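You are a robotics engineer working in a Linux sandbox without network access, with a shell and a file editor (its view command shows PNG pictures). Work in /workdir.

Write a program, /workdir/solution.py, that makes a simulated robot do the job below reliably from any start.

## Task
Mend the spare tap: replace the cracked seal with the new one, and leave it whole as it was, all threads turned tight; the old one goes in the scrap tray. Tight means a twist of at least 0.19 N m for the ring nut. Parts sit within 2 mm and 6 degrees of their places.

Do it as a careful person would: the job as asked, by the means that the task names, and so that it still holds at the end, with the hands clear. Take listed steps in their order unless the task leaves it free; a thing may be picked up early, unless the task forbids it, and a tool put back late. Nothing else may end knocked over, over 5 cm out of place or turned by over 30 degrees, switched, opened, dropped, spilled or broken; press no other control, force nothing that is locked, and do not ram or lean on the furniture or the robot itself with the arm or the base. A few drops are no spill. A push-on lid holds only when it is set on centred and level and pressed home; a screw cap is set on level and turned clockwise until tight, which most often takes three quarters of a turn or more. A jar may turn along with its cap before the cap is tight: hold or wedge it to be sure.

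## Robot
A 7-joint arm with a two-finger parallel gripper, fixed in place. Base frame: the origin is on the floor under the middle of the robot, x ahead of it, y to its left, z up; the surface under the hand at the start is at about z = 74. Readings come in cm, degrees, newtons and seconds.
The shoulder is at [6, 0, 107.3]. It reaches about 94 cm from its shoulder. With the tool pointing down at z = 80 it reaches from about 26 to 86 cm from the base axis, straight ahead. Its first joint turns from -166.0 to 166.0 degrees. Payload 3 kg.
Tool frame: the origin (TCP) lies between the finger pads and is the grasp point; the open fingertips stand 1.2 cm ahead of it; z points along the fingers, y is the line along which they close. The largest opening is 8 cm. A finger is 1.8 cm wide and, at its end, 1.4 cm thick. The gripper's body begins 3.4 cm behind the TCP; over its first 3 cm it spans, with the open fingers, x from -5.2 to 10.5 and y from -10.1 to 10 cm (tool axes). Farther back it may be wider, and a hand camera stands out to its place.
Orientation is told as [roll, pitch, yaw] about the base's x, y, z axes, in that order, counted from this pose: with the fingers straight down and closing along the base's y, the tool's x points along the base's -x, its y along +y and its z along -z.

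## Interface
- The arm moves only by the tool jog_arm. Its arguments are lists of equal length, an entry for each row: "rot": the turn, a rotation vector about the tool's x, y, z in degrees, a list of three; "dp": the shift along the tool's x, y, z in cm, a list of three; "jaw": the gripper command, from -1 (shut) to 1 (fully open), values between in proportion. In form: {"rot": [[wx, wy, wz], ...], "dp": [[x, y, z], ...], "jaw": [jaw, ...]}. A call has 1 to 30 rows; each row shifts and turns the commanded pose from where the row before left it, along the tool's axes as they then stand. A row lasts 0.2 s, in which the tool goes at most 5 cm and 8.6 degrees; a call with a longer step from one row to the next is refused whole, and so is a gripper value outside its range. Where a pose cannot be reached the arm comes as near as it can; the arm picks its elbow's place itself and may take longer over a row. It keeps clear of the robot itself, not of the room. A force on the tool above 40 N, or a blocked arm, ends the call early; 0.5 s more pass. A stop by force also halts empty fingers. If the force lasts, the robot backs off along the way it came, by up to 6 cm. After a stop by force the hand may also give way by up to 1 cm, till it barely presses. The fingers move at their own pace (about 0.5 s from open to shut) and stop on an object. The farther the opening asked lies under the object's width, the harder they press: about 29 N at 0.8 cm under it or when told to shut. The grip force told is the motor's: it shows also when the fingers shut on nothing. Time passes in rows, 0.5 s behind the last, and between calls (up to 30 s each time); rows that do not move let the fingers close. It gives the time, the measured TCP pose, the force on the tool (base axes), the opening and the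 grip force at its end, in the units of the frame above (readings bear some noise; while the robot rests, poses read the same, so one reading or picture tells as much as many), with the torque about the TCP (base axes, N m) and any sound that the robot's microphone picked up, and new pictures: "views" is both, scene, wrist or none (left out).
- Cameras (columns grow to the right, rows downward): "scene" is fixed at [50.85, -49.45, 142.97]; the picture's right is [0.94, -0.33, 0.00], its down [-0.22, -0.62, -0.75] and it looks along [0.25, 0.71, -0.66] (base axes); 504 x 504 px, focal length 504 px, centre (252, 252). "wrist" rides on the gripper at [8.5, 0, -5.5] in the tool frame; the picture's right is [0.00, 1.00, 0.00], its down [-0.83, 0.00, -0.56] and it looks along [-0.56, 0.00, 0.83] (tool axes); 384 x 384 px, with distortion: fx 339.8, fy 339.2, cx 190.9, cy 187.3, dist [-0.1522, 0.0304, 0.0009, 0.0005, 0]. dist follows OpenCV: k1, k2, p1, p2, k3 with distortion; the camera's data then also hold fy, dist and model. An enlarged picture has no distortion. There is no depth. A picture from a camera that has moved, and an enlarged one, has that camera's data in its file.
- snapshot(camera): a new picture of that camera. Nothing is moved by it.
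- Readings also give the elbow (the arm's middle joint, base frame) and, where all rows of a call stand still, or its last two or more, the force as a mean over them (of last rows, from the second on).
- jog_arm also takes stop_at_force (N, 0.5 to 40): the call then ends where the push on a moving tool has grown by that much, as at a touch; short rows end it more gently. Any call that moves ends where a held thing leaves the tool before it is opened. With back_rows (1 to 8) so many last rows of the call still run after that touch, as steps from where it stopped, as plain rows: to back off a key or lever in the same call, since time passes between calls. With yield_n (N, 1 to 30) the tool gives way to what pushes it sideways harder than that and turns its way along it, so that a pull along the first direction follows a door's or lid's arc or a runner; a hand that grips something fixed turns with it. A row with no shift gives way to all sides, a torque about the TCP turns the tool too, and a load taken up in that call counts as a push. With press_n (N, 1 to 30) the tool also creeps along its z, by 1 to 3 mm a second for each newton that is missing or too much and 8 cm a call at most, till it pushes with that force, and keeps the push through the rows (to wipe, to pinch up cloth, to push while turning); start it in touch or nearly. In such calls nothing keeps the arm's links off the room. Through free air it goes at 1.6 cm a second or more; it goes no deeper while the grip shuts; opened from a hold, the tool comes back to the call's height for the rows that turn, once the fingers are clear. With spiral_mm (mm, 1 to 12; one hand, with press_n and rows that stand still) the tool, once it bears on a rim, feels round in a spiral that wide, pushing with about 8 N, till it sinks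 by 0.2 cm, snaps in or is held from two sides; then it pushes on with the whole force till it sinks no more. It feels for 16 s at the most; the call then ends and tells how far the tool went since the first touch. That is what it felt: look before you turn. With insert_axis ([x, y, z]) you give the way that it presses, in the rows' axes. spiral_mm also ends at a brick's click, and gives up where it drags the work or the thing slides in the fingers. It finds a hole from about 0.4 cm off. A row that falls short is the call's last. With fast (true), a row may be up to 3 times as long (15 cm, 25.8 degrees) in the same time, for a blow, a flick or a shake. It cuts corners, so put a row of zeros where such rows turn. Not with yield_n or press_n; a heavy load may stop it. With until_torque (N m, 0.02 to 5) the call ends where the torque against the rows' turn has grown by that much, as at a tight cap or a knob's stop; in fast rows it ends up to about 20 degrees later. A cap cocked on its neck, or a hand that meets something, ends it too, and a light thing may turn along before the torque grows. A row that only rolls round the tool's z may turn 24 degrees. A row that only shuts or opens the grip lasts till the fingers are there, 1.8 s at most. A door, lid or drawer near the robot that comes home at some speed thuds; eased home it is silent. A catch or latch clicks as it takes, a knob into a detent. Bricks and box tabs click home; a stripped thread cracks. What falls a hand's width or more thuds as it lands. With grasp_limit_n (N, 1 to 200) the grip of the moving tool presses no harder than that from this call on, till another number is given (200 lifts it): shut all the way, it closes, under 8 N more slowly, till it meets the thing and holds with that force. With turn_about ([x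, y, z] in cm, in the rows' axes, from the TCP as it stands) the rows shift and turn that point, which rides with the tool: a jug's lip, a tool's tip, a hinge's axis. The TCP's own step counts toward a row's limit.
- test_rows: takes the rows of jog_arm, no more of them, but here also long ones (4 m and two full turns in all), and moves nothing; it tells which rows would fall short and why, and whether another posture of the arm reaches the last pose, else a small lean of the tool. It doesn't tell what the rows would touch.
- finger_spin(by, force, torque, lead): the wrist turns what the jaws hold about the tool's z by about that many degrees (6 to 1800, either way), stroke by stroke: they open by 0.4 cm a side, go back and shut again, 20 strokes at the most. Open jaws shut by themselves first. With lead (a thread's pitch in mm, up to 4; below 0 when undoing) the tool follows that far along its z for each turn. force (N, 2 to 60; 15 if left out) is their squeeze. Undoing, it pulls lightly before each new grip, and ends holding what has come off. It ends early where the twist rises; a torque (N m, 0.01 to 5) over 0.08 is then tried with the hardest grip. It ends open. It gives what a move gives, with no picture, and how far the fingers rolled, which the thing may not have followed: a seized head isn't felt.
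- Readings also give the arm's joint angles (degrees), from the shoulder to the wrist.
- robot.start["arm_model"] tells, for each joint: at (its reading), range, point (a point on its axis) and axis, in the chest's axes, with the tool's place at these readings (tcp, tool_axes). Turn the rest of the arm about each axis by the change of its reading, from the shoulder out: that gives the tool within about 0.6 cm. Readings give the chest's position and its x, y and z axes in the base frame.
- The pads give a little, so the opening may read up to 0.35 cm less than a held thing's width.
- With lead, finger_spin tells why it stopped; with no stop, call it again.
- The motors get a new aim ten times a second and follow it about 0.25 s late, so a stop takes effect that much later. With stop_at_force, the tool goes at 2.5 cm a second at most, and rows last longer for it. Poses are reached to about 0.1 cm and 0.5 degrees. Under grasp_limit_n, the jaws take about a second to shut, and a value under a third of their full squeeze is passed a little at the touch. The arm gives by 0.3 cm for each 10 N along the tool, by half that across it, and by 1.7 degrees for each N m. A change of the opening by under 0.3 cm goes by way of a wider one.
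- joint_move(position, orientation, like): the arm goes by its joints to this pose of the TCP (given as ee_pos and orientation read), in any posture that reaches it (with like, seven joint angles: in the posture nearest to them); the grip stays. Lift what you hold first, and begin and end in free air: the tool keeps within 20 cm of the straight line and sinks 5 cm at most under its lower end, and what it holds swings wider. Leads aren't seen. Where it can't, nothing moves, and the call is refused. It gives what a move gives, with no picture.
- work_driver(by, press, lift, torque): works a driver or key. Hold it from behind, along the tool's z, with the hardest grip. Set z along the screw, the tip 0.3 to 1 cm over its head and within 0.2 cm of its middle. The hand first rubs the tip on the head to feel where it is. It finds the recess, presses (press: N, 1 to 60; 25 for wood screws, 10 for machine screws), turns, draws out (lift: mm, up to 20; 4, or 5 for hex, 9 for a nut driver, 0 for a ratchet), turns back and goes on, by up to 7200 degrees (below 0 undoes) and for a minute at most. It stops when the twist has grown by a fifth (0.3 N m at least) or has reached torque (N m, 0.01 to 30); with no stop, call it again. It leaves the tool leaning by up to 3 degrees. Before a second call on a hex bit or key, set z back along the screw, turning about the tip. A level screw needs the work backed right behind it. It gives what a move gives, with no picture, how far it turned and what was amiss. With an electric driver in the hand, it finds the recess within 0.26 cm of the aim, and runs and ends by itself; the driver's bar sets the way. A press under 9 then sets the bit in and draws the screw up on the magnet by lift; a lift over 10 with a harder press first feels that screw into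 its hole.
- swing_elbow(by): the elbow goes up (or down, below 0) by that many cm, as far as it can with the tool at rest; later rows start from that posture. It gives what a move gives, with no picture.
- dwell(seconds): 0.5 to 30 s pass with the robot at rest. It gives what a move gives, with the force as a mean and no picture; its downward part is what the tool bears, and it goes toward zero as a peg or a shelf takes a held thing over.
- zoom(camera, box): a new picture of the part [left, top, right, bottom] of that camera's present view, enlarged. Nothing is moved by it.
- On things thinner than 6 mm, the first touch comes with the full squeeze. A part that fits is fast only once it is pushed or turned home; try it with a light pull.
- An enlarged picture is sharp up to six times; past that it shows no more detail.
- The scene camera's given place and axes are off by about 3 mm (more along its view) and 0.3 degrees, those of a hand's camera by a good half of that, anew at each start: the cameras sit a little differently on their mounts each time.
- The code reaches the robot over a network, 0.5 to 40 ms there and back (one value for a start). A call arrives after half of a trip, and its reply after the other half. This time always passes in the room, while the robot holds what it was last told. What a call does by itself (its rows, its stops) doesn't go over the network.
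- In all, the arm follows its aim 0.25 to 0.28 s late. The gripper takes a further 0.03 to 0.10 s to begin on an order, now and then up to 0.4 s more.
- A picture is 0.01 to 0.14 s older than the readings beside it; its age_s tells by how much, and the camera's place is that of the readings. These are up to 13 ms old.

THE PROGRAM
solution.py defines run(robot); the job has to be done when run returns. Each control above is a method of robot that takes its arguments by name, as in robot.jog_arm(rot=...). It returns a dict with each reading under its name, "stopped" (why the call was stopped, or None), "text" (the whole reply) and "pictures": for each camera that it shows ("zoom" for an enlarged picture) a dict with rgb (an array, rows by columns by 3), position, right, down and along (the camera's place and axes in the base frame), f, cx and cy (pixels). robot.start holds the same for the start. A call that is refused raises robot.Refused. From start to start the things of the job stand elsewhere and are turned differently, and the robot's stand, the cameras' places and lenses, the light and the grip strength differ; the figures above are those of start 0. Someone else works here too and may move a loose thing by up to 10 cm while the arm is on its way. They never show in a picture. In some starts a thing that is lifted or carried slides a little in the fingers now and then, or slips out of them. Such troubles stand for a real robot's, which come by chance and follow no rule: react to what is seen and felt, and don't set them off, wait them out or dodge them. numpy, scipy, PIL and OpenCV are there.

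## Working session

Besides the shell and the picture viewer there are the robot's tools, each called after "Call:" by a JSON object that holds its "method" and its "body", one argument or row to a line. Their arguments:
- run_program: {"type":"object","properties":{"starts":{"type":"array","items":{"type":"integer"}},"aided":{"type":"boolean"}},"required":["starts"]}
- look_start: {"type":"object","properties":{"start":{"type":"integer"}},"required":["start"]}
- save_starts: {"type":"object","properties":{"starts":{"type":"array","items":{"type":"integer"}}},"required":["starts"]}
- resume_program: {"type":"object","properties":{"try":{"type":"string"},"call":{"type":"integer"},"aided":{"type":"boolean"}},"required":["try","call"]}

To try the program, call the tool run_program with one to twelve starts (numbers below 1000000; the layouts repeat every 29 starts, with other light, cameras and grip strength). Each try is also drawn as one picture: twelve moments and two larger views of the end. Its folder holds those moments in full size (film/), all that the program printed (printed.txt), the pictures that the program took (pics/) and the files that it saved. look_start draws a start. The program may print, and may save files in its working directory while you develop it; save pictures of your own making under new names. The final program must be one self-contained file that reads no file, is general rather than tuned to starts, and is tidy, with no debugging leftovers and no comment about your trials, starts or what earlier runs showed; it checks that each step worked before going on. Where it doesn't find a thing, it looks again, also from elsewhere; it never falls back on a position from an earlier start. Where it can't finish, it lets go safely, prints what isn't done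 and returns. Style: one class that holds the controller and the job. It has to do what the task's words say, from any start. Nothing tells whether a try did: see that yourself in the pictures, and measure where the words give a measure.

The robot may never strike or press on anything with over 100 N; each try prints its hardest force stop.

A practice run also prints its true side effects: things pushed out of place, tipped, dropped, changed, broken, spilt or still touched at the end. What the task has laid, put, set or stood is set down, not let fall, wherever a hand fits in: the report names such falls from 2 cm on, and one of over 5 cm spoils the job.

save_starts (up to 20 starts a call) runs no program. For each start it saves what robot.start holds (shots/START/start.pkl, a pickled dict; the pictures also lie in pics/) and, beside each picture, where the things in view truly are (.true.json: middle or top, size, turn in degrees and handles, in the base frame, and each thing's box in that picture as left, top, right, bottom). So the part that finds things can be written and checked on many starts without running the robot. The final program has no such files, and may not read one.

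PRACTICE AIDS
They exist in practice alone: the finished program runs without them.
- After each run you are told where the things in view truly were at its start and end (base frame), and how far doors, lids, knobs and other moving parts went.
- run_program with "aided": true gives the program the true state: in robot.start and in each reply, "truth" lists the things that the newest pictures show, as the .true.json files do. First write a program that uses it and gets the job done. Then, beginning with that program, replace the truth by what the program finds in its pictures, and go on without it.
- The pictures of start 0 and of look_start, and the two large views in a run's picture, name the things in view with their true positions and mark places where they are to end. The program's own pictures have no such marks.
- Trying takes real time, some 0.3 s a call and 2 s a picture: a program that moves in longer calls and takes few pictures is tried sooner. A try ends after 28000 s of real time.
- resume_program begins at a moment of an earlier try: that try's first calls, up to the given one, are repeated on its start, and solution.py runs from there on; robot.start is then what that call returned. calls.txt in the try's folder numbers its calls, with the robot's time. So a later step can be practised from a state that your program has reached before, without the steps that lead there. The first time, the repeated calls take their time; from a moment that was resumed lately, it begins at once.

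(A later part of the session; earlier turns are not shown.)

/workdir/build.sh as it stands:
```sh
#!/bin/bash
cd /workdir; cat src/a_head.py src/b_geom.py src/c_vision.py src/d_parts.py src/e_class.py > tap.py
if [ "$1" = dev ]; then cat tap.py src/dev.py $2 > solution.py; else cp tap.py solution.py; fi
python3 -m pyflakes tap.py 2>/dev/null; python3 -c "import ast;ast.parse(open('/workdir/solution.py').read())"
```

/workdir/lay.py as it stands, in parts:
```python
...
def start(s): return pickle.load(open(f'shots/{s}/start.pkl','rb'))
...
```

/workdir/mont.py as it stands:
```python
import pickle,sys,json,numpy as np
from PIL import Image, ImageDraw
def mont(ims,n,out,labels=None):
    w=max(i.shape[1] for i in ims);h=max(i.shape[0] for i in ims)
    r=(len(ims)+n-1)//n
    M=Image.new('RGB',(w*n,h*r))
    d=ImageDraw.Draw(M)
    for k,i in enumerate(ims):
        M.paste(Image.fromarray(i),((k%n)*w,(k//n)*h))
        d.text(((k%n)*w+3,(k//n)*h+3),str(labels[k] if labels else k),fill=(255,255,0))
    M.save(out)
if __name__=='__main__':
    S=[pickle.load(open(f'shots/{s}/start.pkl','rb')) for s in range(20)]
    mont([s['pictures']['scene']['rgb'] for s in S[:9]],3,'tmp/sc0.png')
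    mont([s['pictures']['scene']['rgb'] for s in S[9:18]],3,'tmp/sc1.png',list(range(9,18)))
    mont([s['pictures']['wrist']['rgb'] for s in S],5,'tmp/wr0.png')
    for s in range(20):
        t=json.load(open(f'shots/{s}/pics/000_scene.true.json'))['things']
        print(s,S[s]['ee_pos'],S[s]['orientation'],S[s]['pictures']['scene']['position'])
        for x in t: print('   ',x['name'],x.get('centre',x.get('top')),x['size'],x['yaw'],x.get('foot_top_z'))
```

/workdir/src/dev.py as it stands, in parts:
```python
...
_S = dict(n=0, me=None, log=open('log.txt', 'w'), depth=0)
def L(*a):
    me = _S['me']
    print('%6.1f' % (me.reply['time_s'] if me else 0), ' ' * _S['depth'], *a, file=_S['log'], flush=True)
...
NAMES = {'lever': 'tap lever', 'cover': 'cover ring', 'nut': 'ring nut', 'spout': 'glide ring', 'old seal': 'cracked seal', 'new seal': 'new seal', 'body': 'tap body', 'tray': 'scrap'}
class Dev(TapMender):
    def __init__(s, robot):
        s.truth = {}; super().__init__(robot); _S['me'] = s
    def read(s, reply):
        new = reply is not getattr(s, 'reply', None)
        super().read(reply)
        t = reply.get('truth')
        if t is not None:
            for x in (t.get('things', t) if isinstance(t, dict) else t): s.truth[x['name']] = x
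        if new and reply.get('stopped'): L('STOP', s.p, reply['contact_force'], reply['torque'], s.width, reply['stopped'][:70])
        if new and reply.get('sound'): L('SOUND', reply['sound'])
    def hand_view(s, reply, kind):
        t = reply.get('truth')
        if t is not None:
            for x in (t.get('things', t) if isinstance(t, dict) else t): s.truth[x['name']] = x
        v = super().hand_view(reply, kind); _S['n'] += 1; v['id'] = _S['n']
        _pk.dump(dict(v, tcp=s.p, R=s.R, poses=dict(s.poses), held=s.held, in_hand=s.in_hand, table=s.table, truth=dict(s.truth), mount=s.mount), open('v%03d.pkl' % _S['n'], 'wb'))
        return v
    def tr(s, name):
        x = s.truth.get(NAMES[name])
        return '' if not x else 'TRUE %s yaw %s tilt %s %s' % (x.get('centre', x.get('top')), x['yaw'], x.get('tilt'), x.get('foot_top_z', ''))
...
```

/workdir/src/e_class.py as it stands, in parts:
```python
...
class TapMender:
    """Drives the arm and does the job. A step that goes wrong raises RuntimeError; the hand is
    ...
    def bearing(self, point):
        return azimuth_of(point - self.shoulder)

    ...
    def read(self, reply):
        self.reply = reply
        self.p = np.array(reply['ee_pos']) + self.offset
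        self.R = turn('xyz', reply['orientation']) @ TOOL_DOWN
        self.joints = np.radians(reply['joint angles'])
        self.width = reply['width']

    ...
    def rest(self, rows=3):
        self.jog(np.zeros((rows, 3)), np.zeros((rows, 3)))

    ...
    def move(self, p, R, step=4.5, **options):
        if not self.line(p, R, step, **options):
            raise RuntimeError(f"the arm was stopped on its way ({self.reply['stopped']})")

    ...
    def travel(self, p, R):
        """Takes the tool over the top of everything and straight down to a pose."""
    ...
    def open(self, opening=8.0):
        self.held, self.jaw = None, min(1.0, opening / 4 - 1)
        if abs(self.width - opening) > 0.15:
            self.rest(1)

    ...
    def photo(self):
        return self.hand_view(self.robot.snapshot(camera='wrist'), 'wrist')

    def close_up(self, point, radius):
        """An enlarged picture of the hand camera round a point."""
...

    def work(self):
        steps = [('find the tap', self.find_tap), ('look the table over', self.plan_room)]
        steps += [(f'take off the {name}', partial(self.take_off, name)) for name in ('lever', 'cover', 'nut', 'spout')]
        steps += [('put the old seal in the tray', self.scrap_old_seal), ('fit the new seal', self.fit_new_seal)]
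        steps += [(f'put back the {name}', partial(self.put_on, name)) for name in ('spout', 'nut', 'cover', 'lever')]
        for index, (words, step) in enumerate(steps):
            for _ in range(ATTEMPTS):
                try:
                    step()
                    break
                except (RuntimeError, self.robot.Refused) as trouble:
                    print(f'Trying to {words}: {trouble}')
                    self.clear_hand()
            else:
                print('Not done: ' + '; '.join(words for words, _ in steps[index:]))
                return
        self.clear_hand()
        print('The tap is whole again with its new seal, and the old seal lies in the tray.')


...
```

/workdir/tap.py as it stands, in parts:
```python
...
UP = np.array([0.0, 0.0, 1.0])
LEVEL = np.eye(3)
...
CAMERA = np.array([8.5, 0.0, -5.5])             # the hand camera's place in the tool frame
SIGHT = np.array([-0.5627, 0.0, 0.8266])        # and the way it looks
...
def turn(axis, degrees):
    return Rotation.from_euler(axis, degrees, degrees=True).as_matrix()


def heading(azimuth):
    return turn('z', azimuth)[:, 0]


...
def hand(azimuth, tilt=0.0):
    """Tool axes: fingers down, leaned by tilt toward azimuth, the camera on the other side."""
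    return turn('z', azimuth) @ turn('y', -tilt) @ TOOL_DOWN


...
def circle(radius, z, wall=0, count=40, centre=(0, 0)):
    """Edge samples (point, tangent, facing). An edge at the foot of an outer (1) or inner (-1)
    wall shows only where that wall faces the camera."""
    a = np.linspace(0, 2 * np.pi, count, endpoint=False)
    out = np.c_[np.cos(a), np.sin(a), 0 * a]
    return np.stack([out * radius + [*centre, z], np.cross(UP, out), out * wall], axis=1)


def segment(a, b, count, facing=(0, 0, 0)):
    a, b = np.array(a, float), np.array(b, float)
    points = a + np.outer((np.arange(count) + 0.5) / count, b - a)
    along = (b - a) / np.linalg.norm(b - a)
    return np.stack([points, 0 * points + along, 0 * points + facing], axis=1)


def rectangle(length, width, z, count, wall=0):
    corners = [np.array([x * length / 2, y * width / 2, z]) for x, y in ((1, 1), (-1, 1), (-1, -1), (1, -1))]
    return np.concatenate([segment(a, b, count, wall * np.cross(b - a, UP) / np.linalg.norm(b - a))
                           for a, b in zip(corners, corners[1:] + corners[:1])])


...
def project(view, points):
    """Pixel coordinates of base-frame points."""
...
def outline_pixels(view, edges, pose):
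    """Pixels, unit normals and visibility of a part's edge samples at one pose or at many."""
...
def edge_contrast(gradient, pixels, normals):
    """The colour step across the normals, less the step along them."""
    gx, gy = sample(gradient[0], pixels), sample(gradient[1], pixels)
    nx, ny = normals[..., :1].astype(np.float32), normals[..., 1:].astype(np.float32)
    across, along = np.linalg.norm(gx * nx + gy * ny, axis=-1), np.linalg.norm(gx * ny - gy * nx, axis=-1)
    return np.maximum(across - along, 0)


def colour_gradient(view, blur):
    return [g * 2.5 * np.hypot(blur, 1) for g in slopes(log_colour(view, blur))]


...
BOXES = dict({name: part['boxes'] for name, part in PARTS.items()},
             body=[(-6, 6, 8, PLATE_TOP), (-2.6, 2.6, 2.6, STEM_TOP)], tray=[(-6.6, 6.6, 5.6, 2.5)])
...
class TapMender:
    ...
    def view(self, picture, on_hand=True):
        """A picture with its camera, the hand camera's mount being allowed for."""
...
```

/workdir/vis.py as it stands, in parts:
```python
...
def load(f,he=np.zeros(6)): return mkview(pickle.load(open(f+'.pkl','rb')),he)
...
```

```bash
cd /workdir && python3 - <<'E'
s=open('src/e_class.py').read()
old=s[s.index("    def work(self):"):s.index("        for index, (words, step) in enumerate(steps):")]
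new='''    def steps(self):
        steps = [('find the tap', self.find_tap), ('look the table over', self.plan_room)]
        steps += [(f'take off the {name}', partial(self.take_off, name)) for name in ('lever', 'cover', 'nut', 'spout')]
        steps += [('put the old seal in the tray', self.scrap_old_seal), ('fit the new seal', self.fit_new_seal)]
        return steps + [(f'put back the {name}', partial(self.put_on, name)) for name in ('spout', 'nut', 'cover', 'lever')]

    def work(self):
        steps = self.steps()
'''
s=s.replace(old,new)
open('src/e_class.py','w').write(s)
s=open('src/dev.py').read()
s=s.replace('''class Dev(TapMender):
    def __init__(s, robot):
        s.truth = {}; super().__init__(robot); _S['me'] = s
''','''class Counter:
    def __init__(s, r): s._r = r; s.n = 0; s.start = r.start; s.Refused = r.Refused
    def __getattr__(s, k):
        f = getattr(s._r, k)
        def g(**a):
            s.n += 1; return f(**a)
        return g
RESUME = None   # (state file) written at the start of each step
LAST = 99
class Dev(TapMender):
    def __init__(s, robot):
        s.truth = {}; s.first = 0
        if RESUME:
            d = _pk.load(open(RESUME, 'rb')); new = robot.start; robot = Counter(robot); robot.start = d.pop('start'); robot.n = d.pop('ncall')
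            super().__init__(robot); _S['me'] = s; s.__dict__.update(d); s.read(new if 'ee_pos' in new else s.reply)
        else:
            super().__init__(Counter(robot)); _S['me'] = s
    def steps(s):
        def w(i, f):
            done = []
            def g():
                if not done:
                    done.append(1)
                    d = {k: v for k, v in s.__dict__.items() if k not in ('robot', 'calibration')}; d.update(first=i, ncall=s.robot.n, start=s.robot.start)
                    _pk.dump(d, open('st%02d_%d.pkl' % (i, s.robot.n), 'wb'))
                f()
            return g
        return [(t, w(i, f)) for i, (t, f) in enumerate(super().steps())][s.first:LAST + 1]
''')
open('src/dev.py','w').write(s)
E
cat > tmp/x.py <<'E'
def run(robot):
    d=_pk.load(open('/workdir/runs/018_start1/v035.pkl','rb'))
    new=robot.start; c=Counter(robot); c.start=_pk.load(open('/workdir/shots/1/start.pkl','rb'))
    m=Dev.__new__(Dev); m.truth={}; TapMender.__init__(m,c); _S['me']=m
    m.mount=d['mount'];m.table=d['table'];m.poses=d['poses'];m.offset=np.array([-.11,.01,-.01]);m.read(new);m.rest(1);m.photo()
    A=m.poses['body'][0];b=m.bearing(A)
    for sw,tilt,h in ((-70,0,21),(20,0,21),(110,0,21),(160,0,21),(45,30,22),(-50,-25,22)):
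        R=hand(b+sw,tilt); T=A+13*UP; p=T-R@(CAMERA+17*SIGHT); p[2]=max(p[2],A[2]+19.5)
        m.move(p,R,rest=4); m.close_up(T,4); m.close_up(A+5*UP,4);L('tap',sw,_S['n'])
    for n in ('lever','nut','cover','spout','new seal'):
        o=m.poses[n][0]+BOXES[n][0][3]*UP;b=m.bearing(o)
        for k,(sw,tilt) in enumerate(((-60,0),(30,0),(120,0),(120,28))):
            R=hand(b+sw,tilt);p=o-R@(CAMERA+(19 if n=='lever' else 17)*SIGHT);p[2]=max(p[2],m.table+11.5,o[2]+6)
            if k==0: m.travel(p,R); m.rest(2)
            else: m.move(p,R,rest=4)
            m.close_up(o-UP,8 if n=='lever' else 4)
            if n=='spout': m.photo()
            L(n,sw,_S['n'])
E
./build.sh dev tmp/x.py
```

```text
(no output)
```

Call:
{"method": "resume_program", "body": {
  "try": "018_start1",
  "call": 247,
  "aided": true
}}

```text
start 1: the program ran to its end; ended at 481 s after 79 calls; force stops 0; side effects: none; picture: runs/019_start1/film.png
truly, at the start (base frame, cm): tap body middle [66.1, 26.8, 82.2], turned -121.0 degrees; new seal middle [68.5, 3.3, 74.5], turned 135.0 degrees; tap spout middle [60.8, 30.0, 82.7], turned -121.0 degrees; glide ring middle [66.0, 26.8, 85.0], turned -121.0 degrees; cover ring middle [66.1, 26.8, 87.9], turned -121.0 degrees; tap lever middle [63.7, 28.2, 90.0], turned -121.0 degrees; ring nut middle [66.1, 26.8, 86.4], turned -121.0 degrees; cracked seal middle [66.1, 26.8, 79.0], turned -121.0 degrees; scrap top [48.4, 15.0, 74.4], turned 179.0 degrees; soap bottle middle [55.0, -29.0, 79.4], turned -90.0 degrees
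truly, at the end (base frame, cm): tap body middle [66.1, 26.8, 82.2], turned -121.0 degrees; new seal middle [68.5, 3.3, 74.5], turned 135.0 degrees; tap spout middle [54.0, -10.1, 77.2], turned -101.0 degrees; glide ring middle [60.1, -11.3, 79.5], turned -100.0 degrees; cover ring middle [72.0, -7.2, 74.7], turned -121.0 degrees; tap lever middle [47.6, 46.2, 75.4], turned -121.0 degrees; ring nut middle [52.3, -1.2, 74.8], turned -25.0 degrees; cracked seal middle [66.1, 26.8, 79.0], turned -121.0 degrees; scrap top [48.4, 15.0, 74.4], turned 179.0 degrees; scrap tray middle [48.4, 15.0, 75.2], turned 179.0 degrees; leaflet middle [91.4, 23.5, 87.3], turned -91.0 degrees
```

```bash
cd /workdir; cat runs/019_start1/log.txt | tr '\n' ';' ; cat > dims.py <<'E'
from tap import *
import pickle
from PIL import Image
from mont import mont
np.set_printoptions(precision=3,suppress=True,linewidth=160)
def V(run,k): return pickle.load(open(f'/workdir/runs/{run}/v{k:03d}.pkl','rb'))
def overlay(view,edges,pose,k=1.3):
    im=cv2.resize(view['rgb'],None,fx=k,fy=k,interpolation=cv2.INTER_CUBIC);px,n,sh=outline_pixels(view,edges,pose)
    for u in px[sh]: cv2.circle(im,tuple(((u+.5)*k-.5).round().astype(int).tolist()),1,(255,0,0),-1)
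    return im
def bundle(views,make,x0,windows=(0.15,0.1,0.06,0.04,0.03,0.03),prior=0.3):
    """make(x)->edges in base frame"""
    x=np.array(x0,float);P=(np.zeros(3),LEVEL);G=[colour_gradient(v,1.0) for v in views]
    for w in windows:
        rows=[np.eye(len(x))/prior*.03];tg=[(np.array(x0)-x)/prior*.03];res=[]
        for v,g in zip(views,G):
            E=make(x);sc=v['focal'][0]/np.linalg.norm(E[:,0].mean(0)-v['origin']);px,n,sh=outline_pixels(v,E,P)
            J=np.array([np.sum((outline_pixels(v,make(x+.001*e),P)[0]-px)*n,1)/.001 for e in np.eye(len(x))]).T/sc
            o=np.linspace(-1.5,1.5,61)*w;pr=edge_contrast(g,px[:,None]+o[:,None]*sc*n[:,None],n[:,None])
            pk=(pr[:,1:-1]>pr[:,:-2])&(pr[:,1:-1]>=pr[:,2:]);me=pk*pr[:,1:-1]*np.exp(-.5*(o[1:-1]/w)**2);i=me.argmax(1)+1;c=pr[np.arange(len(i)),i]*pk.any(1)
            W=np.sqrt(sh*c/(c+.2)/(1+(2.5*o[i]/w)**2));rows.append(J*W[:,None]);tg.append(o[i]*W);res.append(np.sqrt(np.sum((o[i]*W)**2)/np.sum(W**2)))
        x+=np.linalg.lstsq(np.vstack(rows),np.concatenate(tg),rcond=None)[0]
    return x,np.array(res)
def rz(views,c,rs,zs):
    G=[colour_gradient(v,1.0) for v in views];M=np.zeros((len(zs),len(rs)))
    for j,r in enumerate(rs):
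        E=circle(r,0,0,60)
        for v,g in zip(views,G):
            px,n,sh=outline_pixels(v,E,(np.array(c)+np.outer(zs,UP),LEVEL));k=edge_contrast(g,px,n);M[:,j]+=(sh*k/(k+.2)).mean(1)/len(views)
    from scipy.ndimage import maximum_filter
    pk=np.argwhere((M==maximum_filter(M,(9,7))));pk=sorted(pk.tolist(),key=lambda a:-M[a[0],a[1]])[:12]
    return [(round(float(rs[j]),2),round(float(zs[i]),2),round(float(M[i,j]),2)) for i,j in pk]
E
cat > t16.py <<'E'
from dims import *
R='019_start1';T=74.05
vs=[V(R,k) for k in (2,4,6,8,10,12)]
def mk(x):
    E=np.concatenate([circle(x[2],x[3],0,60),rectangle(x[4],x[4],x[5],8),circle(x[7],x[8],0,60)]);Rz=turn('z',149.2+x[6]*10);E=E@Rz.T;E[:,0]+=[x[0],x[1],T];return E
x,r=bundle(vs,mk,[66,26.82,1.08,13.95,.88,16.37,0,1.65,12.7]);print(x,r)
print(rz(vs,[x[0],x[1],T],np.arange(.8,2.2,.02),np.arange(10.5,14.5,.025)))
v2=[V(R,k) for k in (3,5,7,9,11,13)]
print(rz(v2,[x[0],x[1],T],np.arange(1.8,3.3,.02),np.arange(0.8,6.5,.025)))
mont([overlay(v,mk(x),(np.zeros(3),LEVEL)) for v in vs],3,'tmp/a.png')
E
python3 t16.py
```

```text
 352.3  tap -70 3; 357.1  tap 20 5; 361.9  tap 110 7; 365.3  tap 160 9; 371.2  tap 45 11; 376.6  tap -50 13; 382.2  lever -60 14; 387.0  lever 30 15; 391.7  lever 120 16; 394.3  lever 120 17; 403.9  nut -60 18; 408.6  nut 30 19; 413.4  nut 120 20; 415.9  nut 120 21; 426.1  cover -60 22; 430.8  cover 30 23; 435.6  cover 120 24; 438.1  cover 120 25; 447.5  spout -60 27; 452.3  spout 30 29; 457.1  spout 120 31; 459.6  spout 120 33; 469.2  new seal -60 34; 474.0  new seal 30 35; 478.7  new seal 120 36; 481.3  new seal 120 37;[65.971 26.821  1.085 13.872  0.884 16.298  0.08   1.656 12.769] [0.014 0.014 0.014 0.013 0.013 0.013]
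[(1.64, 12.8, 0.56), (1.1, 13.78, 0.53), (1.14, 12.88, 0.51), (1.86, 12.53, 0.5), (1.96, 11.5, 0.5), (1.92, 11.68, 0.48), (1.76, 11.33, 0.39), (1.4, 13.3, 0.37), (1.7, 10.95, 0.36), (1.12, 11.88, 0.34), (1.14, 12.25, 0.33), (0.82, 12.25, 0.33)]
[(2.08, 5.48, 0.44), (2.54, 5.38, 0.44), (2.82, 1.78, 0.43), (2.62, 2.25, 0.4), (2.58, 2.08, 0.4), (2.64, 2.43, 0.39), (1.98, 5.7, 0.37), (2.58, 4.53, 0.35), (2.56, 2.85, 0.34), (2.34, 2.0, 0.31), (2.66, 1.05, 0.3), (2.64, 0.9, 0.3)]
```

View /workdir/tmp/a.png

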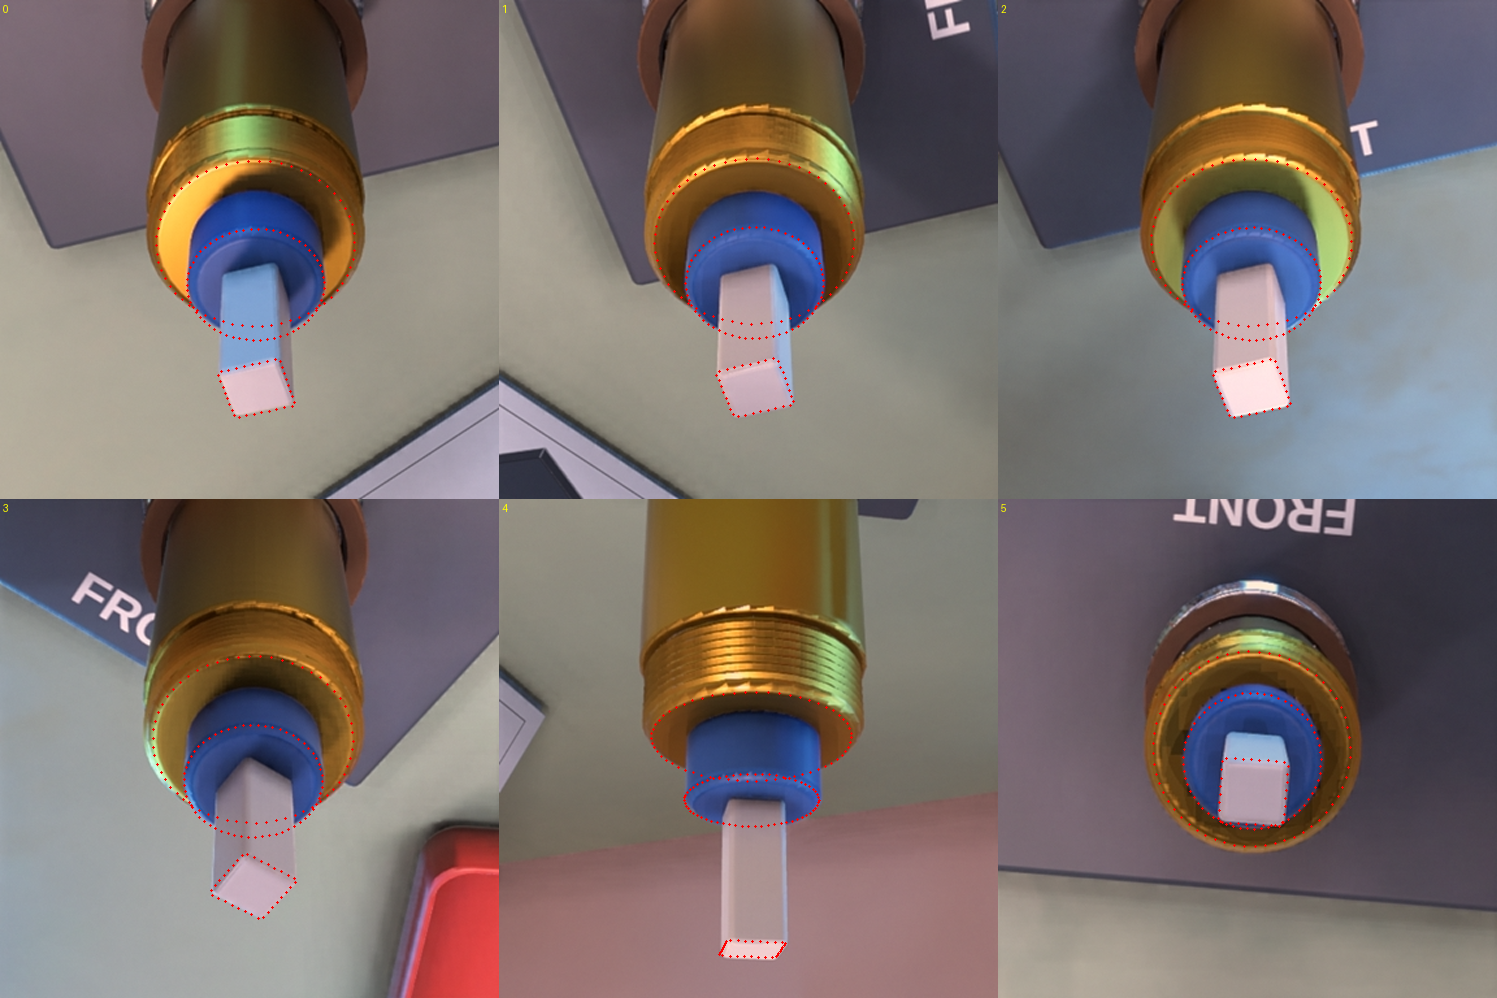

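```bash
cd /workdir && cat > t17.py <<'E'
from dims import *
R='019_start1';T=74.0;P0=(np.zeros(3),LEVEL);ims=[]
def go(name,ks,c,circ):
    vs=[V(R,k) for k in ks]
    def mk(x):
        E=np.concatenate([circle(x[2+2*i],x[3+2*i],w,60) for i,(r,z,w) in enumerate(circ)]);E[:,0]+=[x[0],x[1],T];return E
    x,r=bundle(vs,mk,np.r_[c,np.array(circ)[:,:2].ravel()]);print(name,x,r)
    zs=np.arange(-.2,2.2,.025)+(5 if name=='spout' else 0)
    if name=='lever': zs=np.arange(-.2,3.1,.025)
    print('  ',rz(vs,[x[0],x[1],T],np.arange(.8,2.8,.02),zs)[:9])
    if name=='spout': print('  ',rz(vs,[x[0],x[1],T],np.arange(1.8,2.8,.02),np.arange(-.2,1,.025))[:5])
    ims.extend(overlay(v,mk(x),P0,1.1) for v in vs[1::2])
go('nut',(18,19,20,21),(52.17,-1.2),[(2.33,1.7,0),(1.2,1.7,0),(2.33,0,1)])
go('cover',(22,23,24,25),(71.9,-7.16),[(1.89,1.4,0),(1.16,1.4,0),(2.35,.8,1),(2.35,0,1)])
go('spout',(26,28,30,32),(59.97,-11.25),[(2.52,6,0),(2.08,6,0),(2.52,5,1),(2.05,5,-1)])
go('seal',(34,35,36,37),(68.37,3.37),[(2.55,1,0),(2.08,1,0),(2.55,0,1),(2.05,0,-1)])
go('lever',(14,15,16,17),(49.79,44.84),[(1.97,2.35,0),(2.0,0,1)])
mont(ims,4,'tmp/a.png')
E
python3 t17.py
```

```text
nut [52.156 -1.211  2.303  1.671  1.227  1.686  2.319  0.017] [0.008 0.01  0.007 0.008]
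   [(1.22, 1.7, 0.83), (1.12, 1.47, 0.78), (2.3, 1.67, 0.75), (2.3, -0.08, 0.46), (1.38, 0.85, 0.33), (0.9, 1.0, 0.33), (1.7, 0.32, 0.32), (1.82, 0.17, 0.3), (2.74, 1.02, 0.29)]
cover [71.897 -7.183  1.894  1.401  1.15   1.405  2.347  0.884  2.294 -0.095] [0.012 0.012 0.011 0.011]
   [(1.14, 1.4, 0.72), (1.9, 1.4, 0.55), (2.34, 0.87, 0.44), (0.84, 0.75, 0.38), (2.46, 0.52, 0.36), (2.46, 0.3, 0.34), (2.18, -0.1, 0.34), (0.96, 0.55, 0.34), (2.28, -0.2, 0.34)]
spout [ 59.999 -11.25    2.553   5.957   1.984   5.923   2.554   5.064   2.025   4.999] [0.01  0.008 0.01  0.009]
   [(1.98, 5.92, 0.83), (2.56, 5.95, 0.6), (1.68, 5.3, 0.42), (2.58, 5.12, 0.4), (2.06, 4.97, 0.35), (1.4, 5.9, 0.35), (1.48, 5.57, 0.35), (1.62, 6.42, 0.33), (2.32, 5.45, 0.31)]
   [(2.34, -0.15, 0.24), (2.44, 0.22, 0.24), (2.44, 0.52, 0.23), (1.82, 0.42, 0.19), (1.98, 0.15, 0.17)]
seal [68.346  3.386  2.546  0.927  1.992  0.897  2.544  0.05   1.998  0.069] [0.01  0.006 0.011 0.01 ]
   [(2.0, 0.9, 0.77), (2.54, 0.92, 0.77), (2.54, 0.05, 0.57), (1.8, 0.37, 0.56), (2.1, -0.13, 0.51), (2.74, 0.57, 0.47), (1.68, 0.6, 0.44), (2.66, 0.4, 0.42), (2.32, 0.37, 0.37)]
lever [49.843 44.857  1.926  2.337  1.903 -0.104] [0.01  0.013 0.011 0.014]
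   [(1.92, 2.35, 0.46), (1.88, 0.47, 0.31), (1.94, 0.67, 0.3), (1.88, -0.2, 0.29), (1.66, 2.67, 0.27), (2.06, 0.3, 0.27), (1.98, 0.12, 0.27), (2.04, -0.05, 0.27), (2.36, 1.57, 0.26)]
```

View /workdir/tmp/a.png

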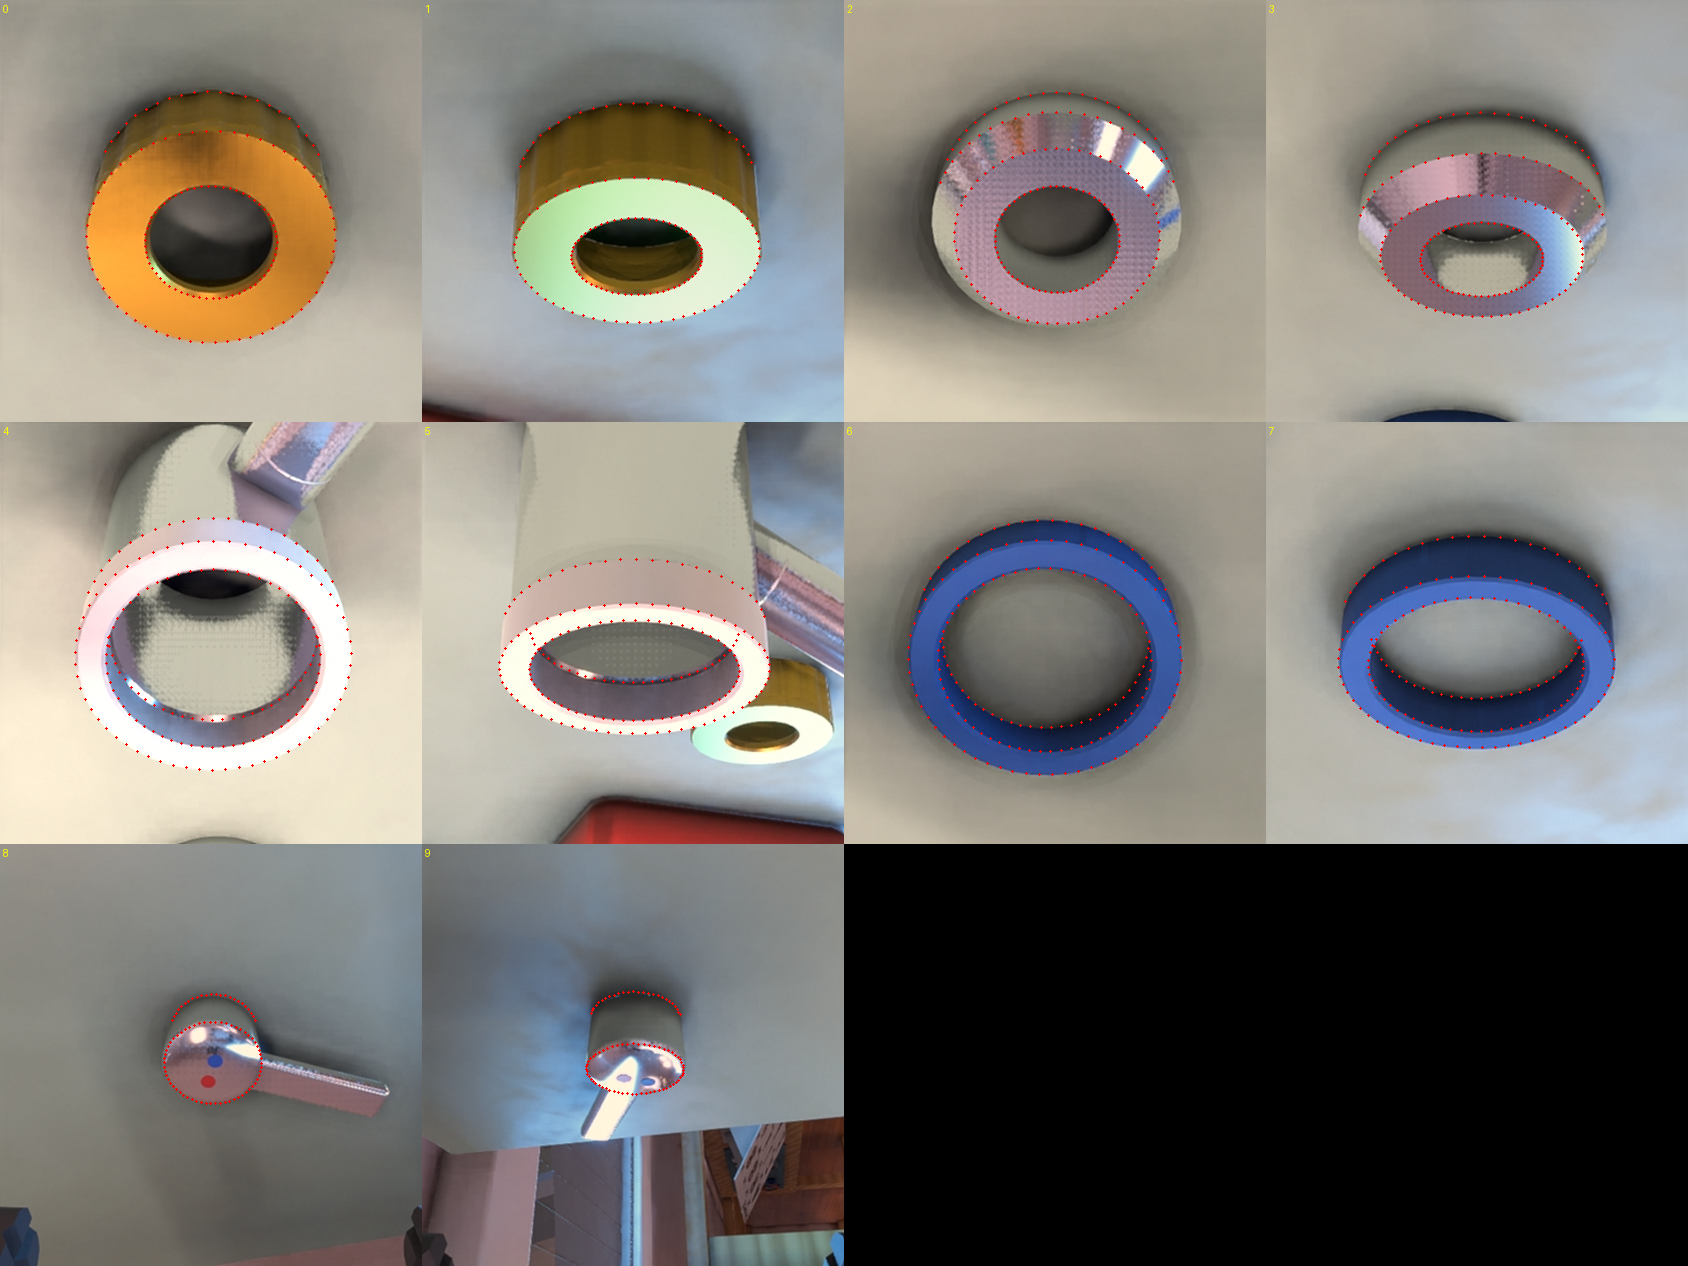

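```bash
cd /workdir && cat > t18.py <<'E'
from dims import *
R='019_start1';T=74.0;P0=(np.zeros(3),LEVEL);ims=[]
vs=[V(R,k) for k in (14,15,16,17)]
def mk(x):
    E=np.concatenate([circle(1.926,2.337,0,60)]+[circle(x[3],x[4],0,24,(x[5],s*x[6])) for s in(-1,1)]+[segment((2.5,s*x[7],x[8]),(7,s*x[9],x[10]),14) for s in(-1,1)]+[segment((x[11],-.5,x[12]),(x[11],.5,x[12]),8)])
    E=E@turn('z',149.2+x[2]*10).T;E[:,0]+=[x[0],x[1],T];return E
x,r=bundle(vs,mk,[49.843,44.857,0,.28,2.8,0,.5,.72,2.2,.72,2.2,7.5,2.1]);print(x,r)
for v in vs:
    im=overlay(v,mk(x),P0,3);c=(project(v,np.array([x[0],x[1],76])+2.5*heading(149))*3).astype(int);ims.append(cv2.getRectSubPix(im,(760,760),tuple(map(float,c))))
mont(ims,2,'tmp/a.png')
E
python3 t18.py
```

```text
[49.855 44.862 -0.008  0.278  2.782 -0.047  0.501  0.683  2.207  0.745  2.244  7.498  2.206] [0.01  0.009 0.009 0.01 ]
```

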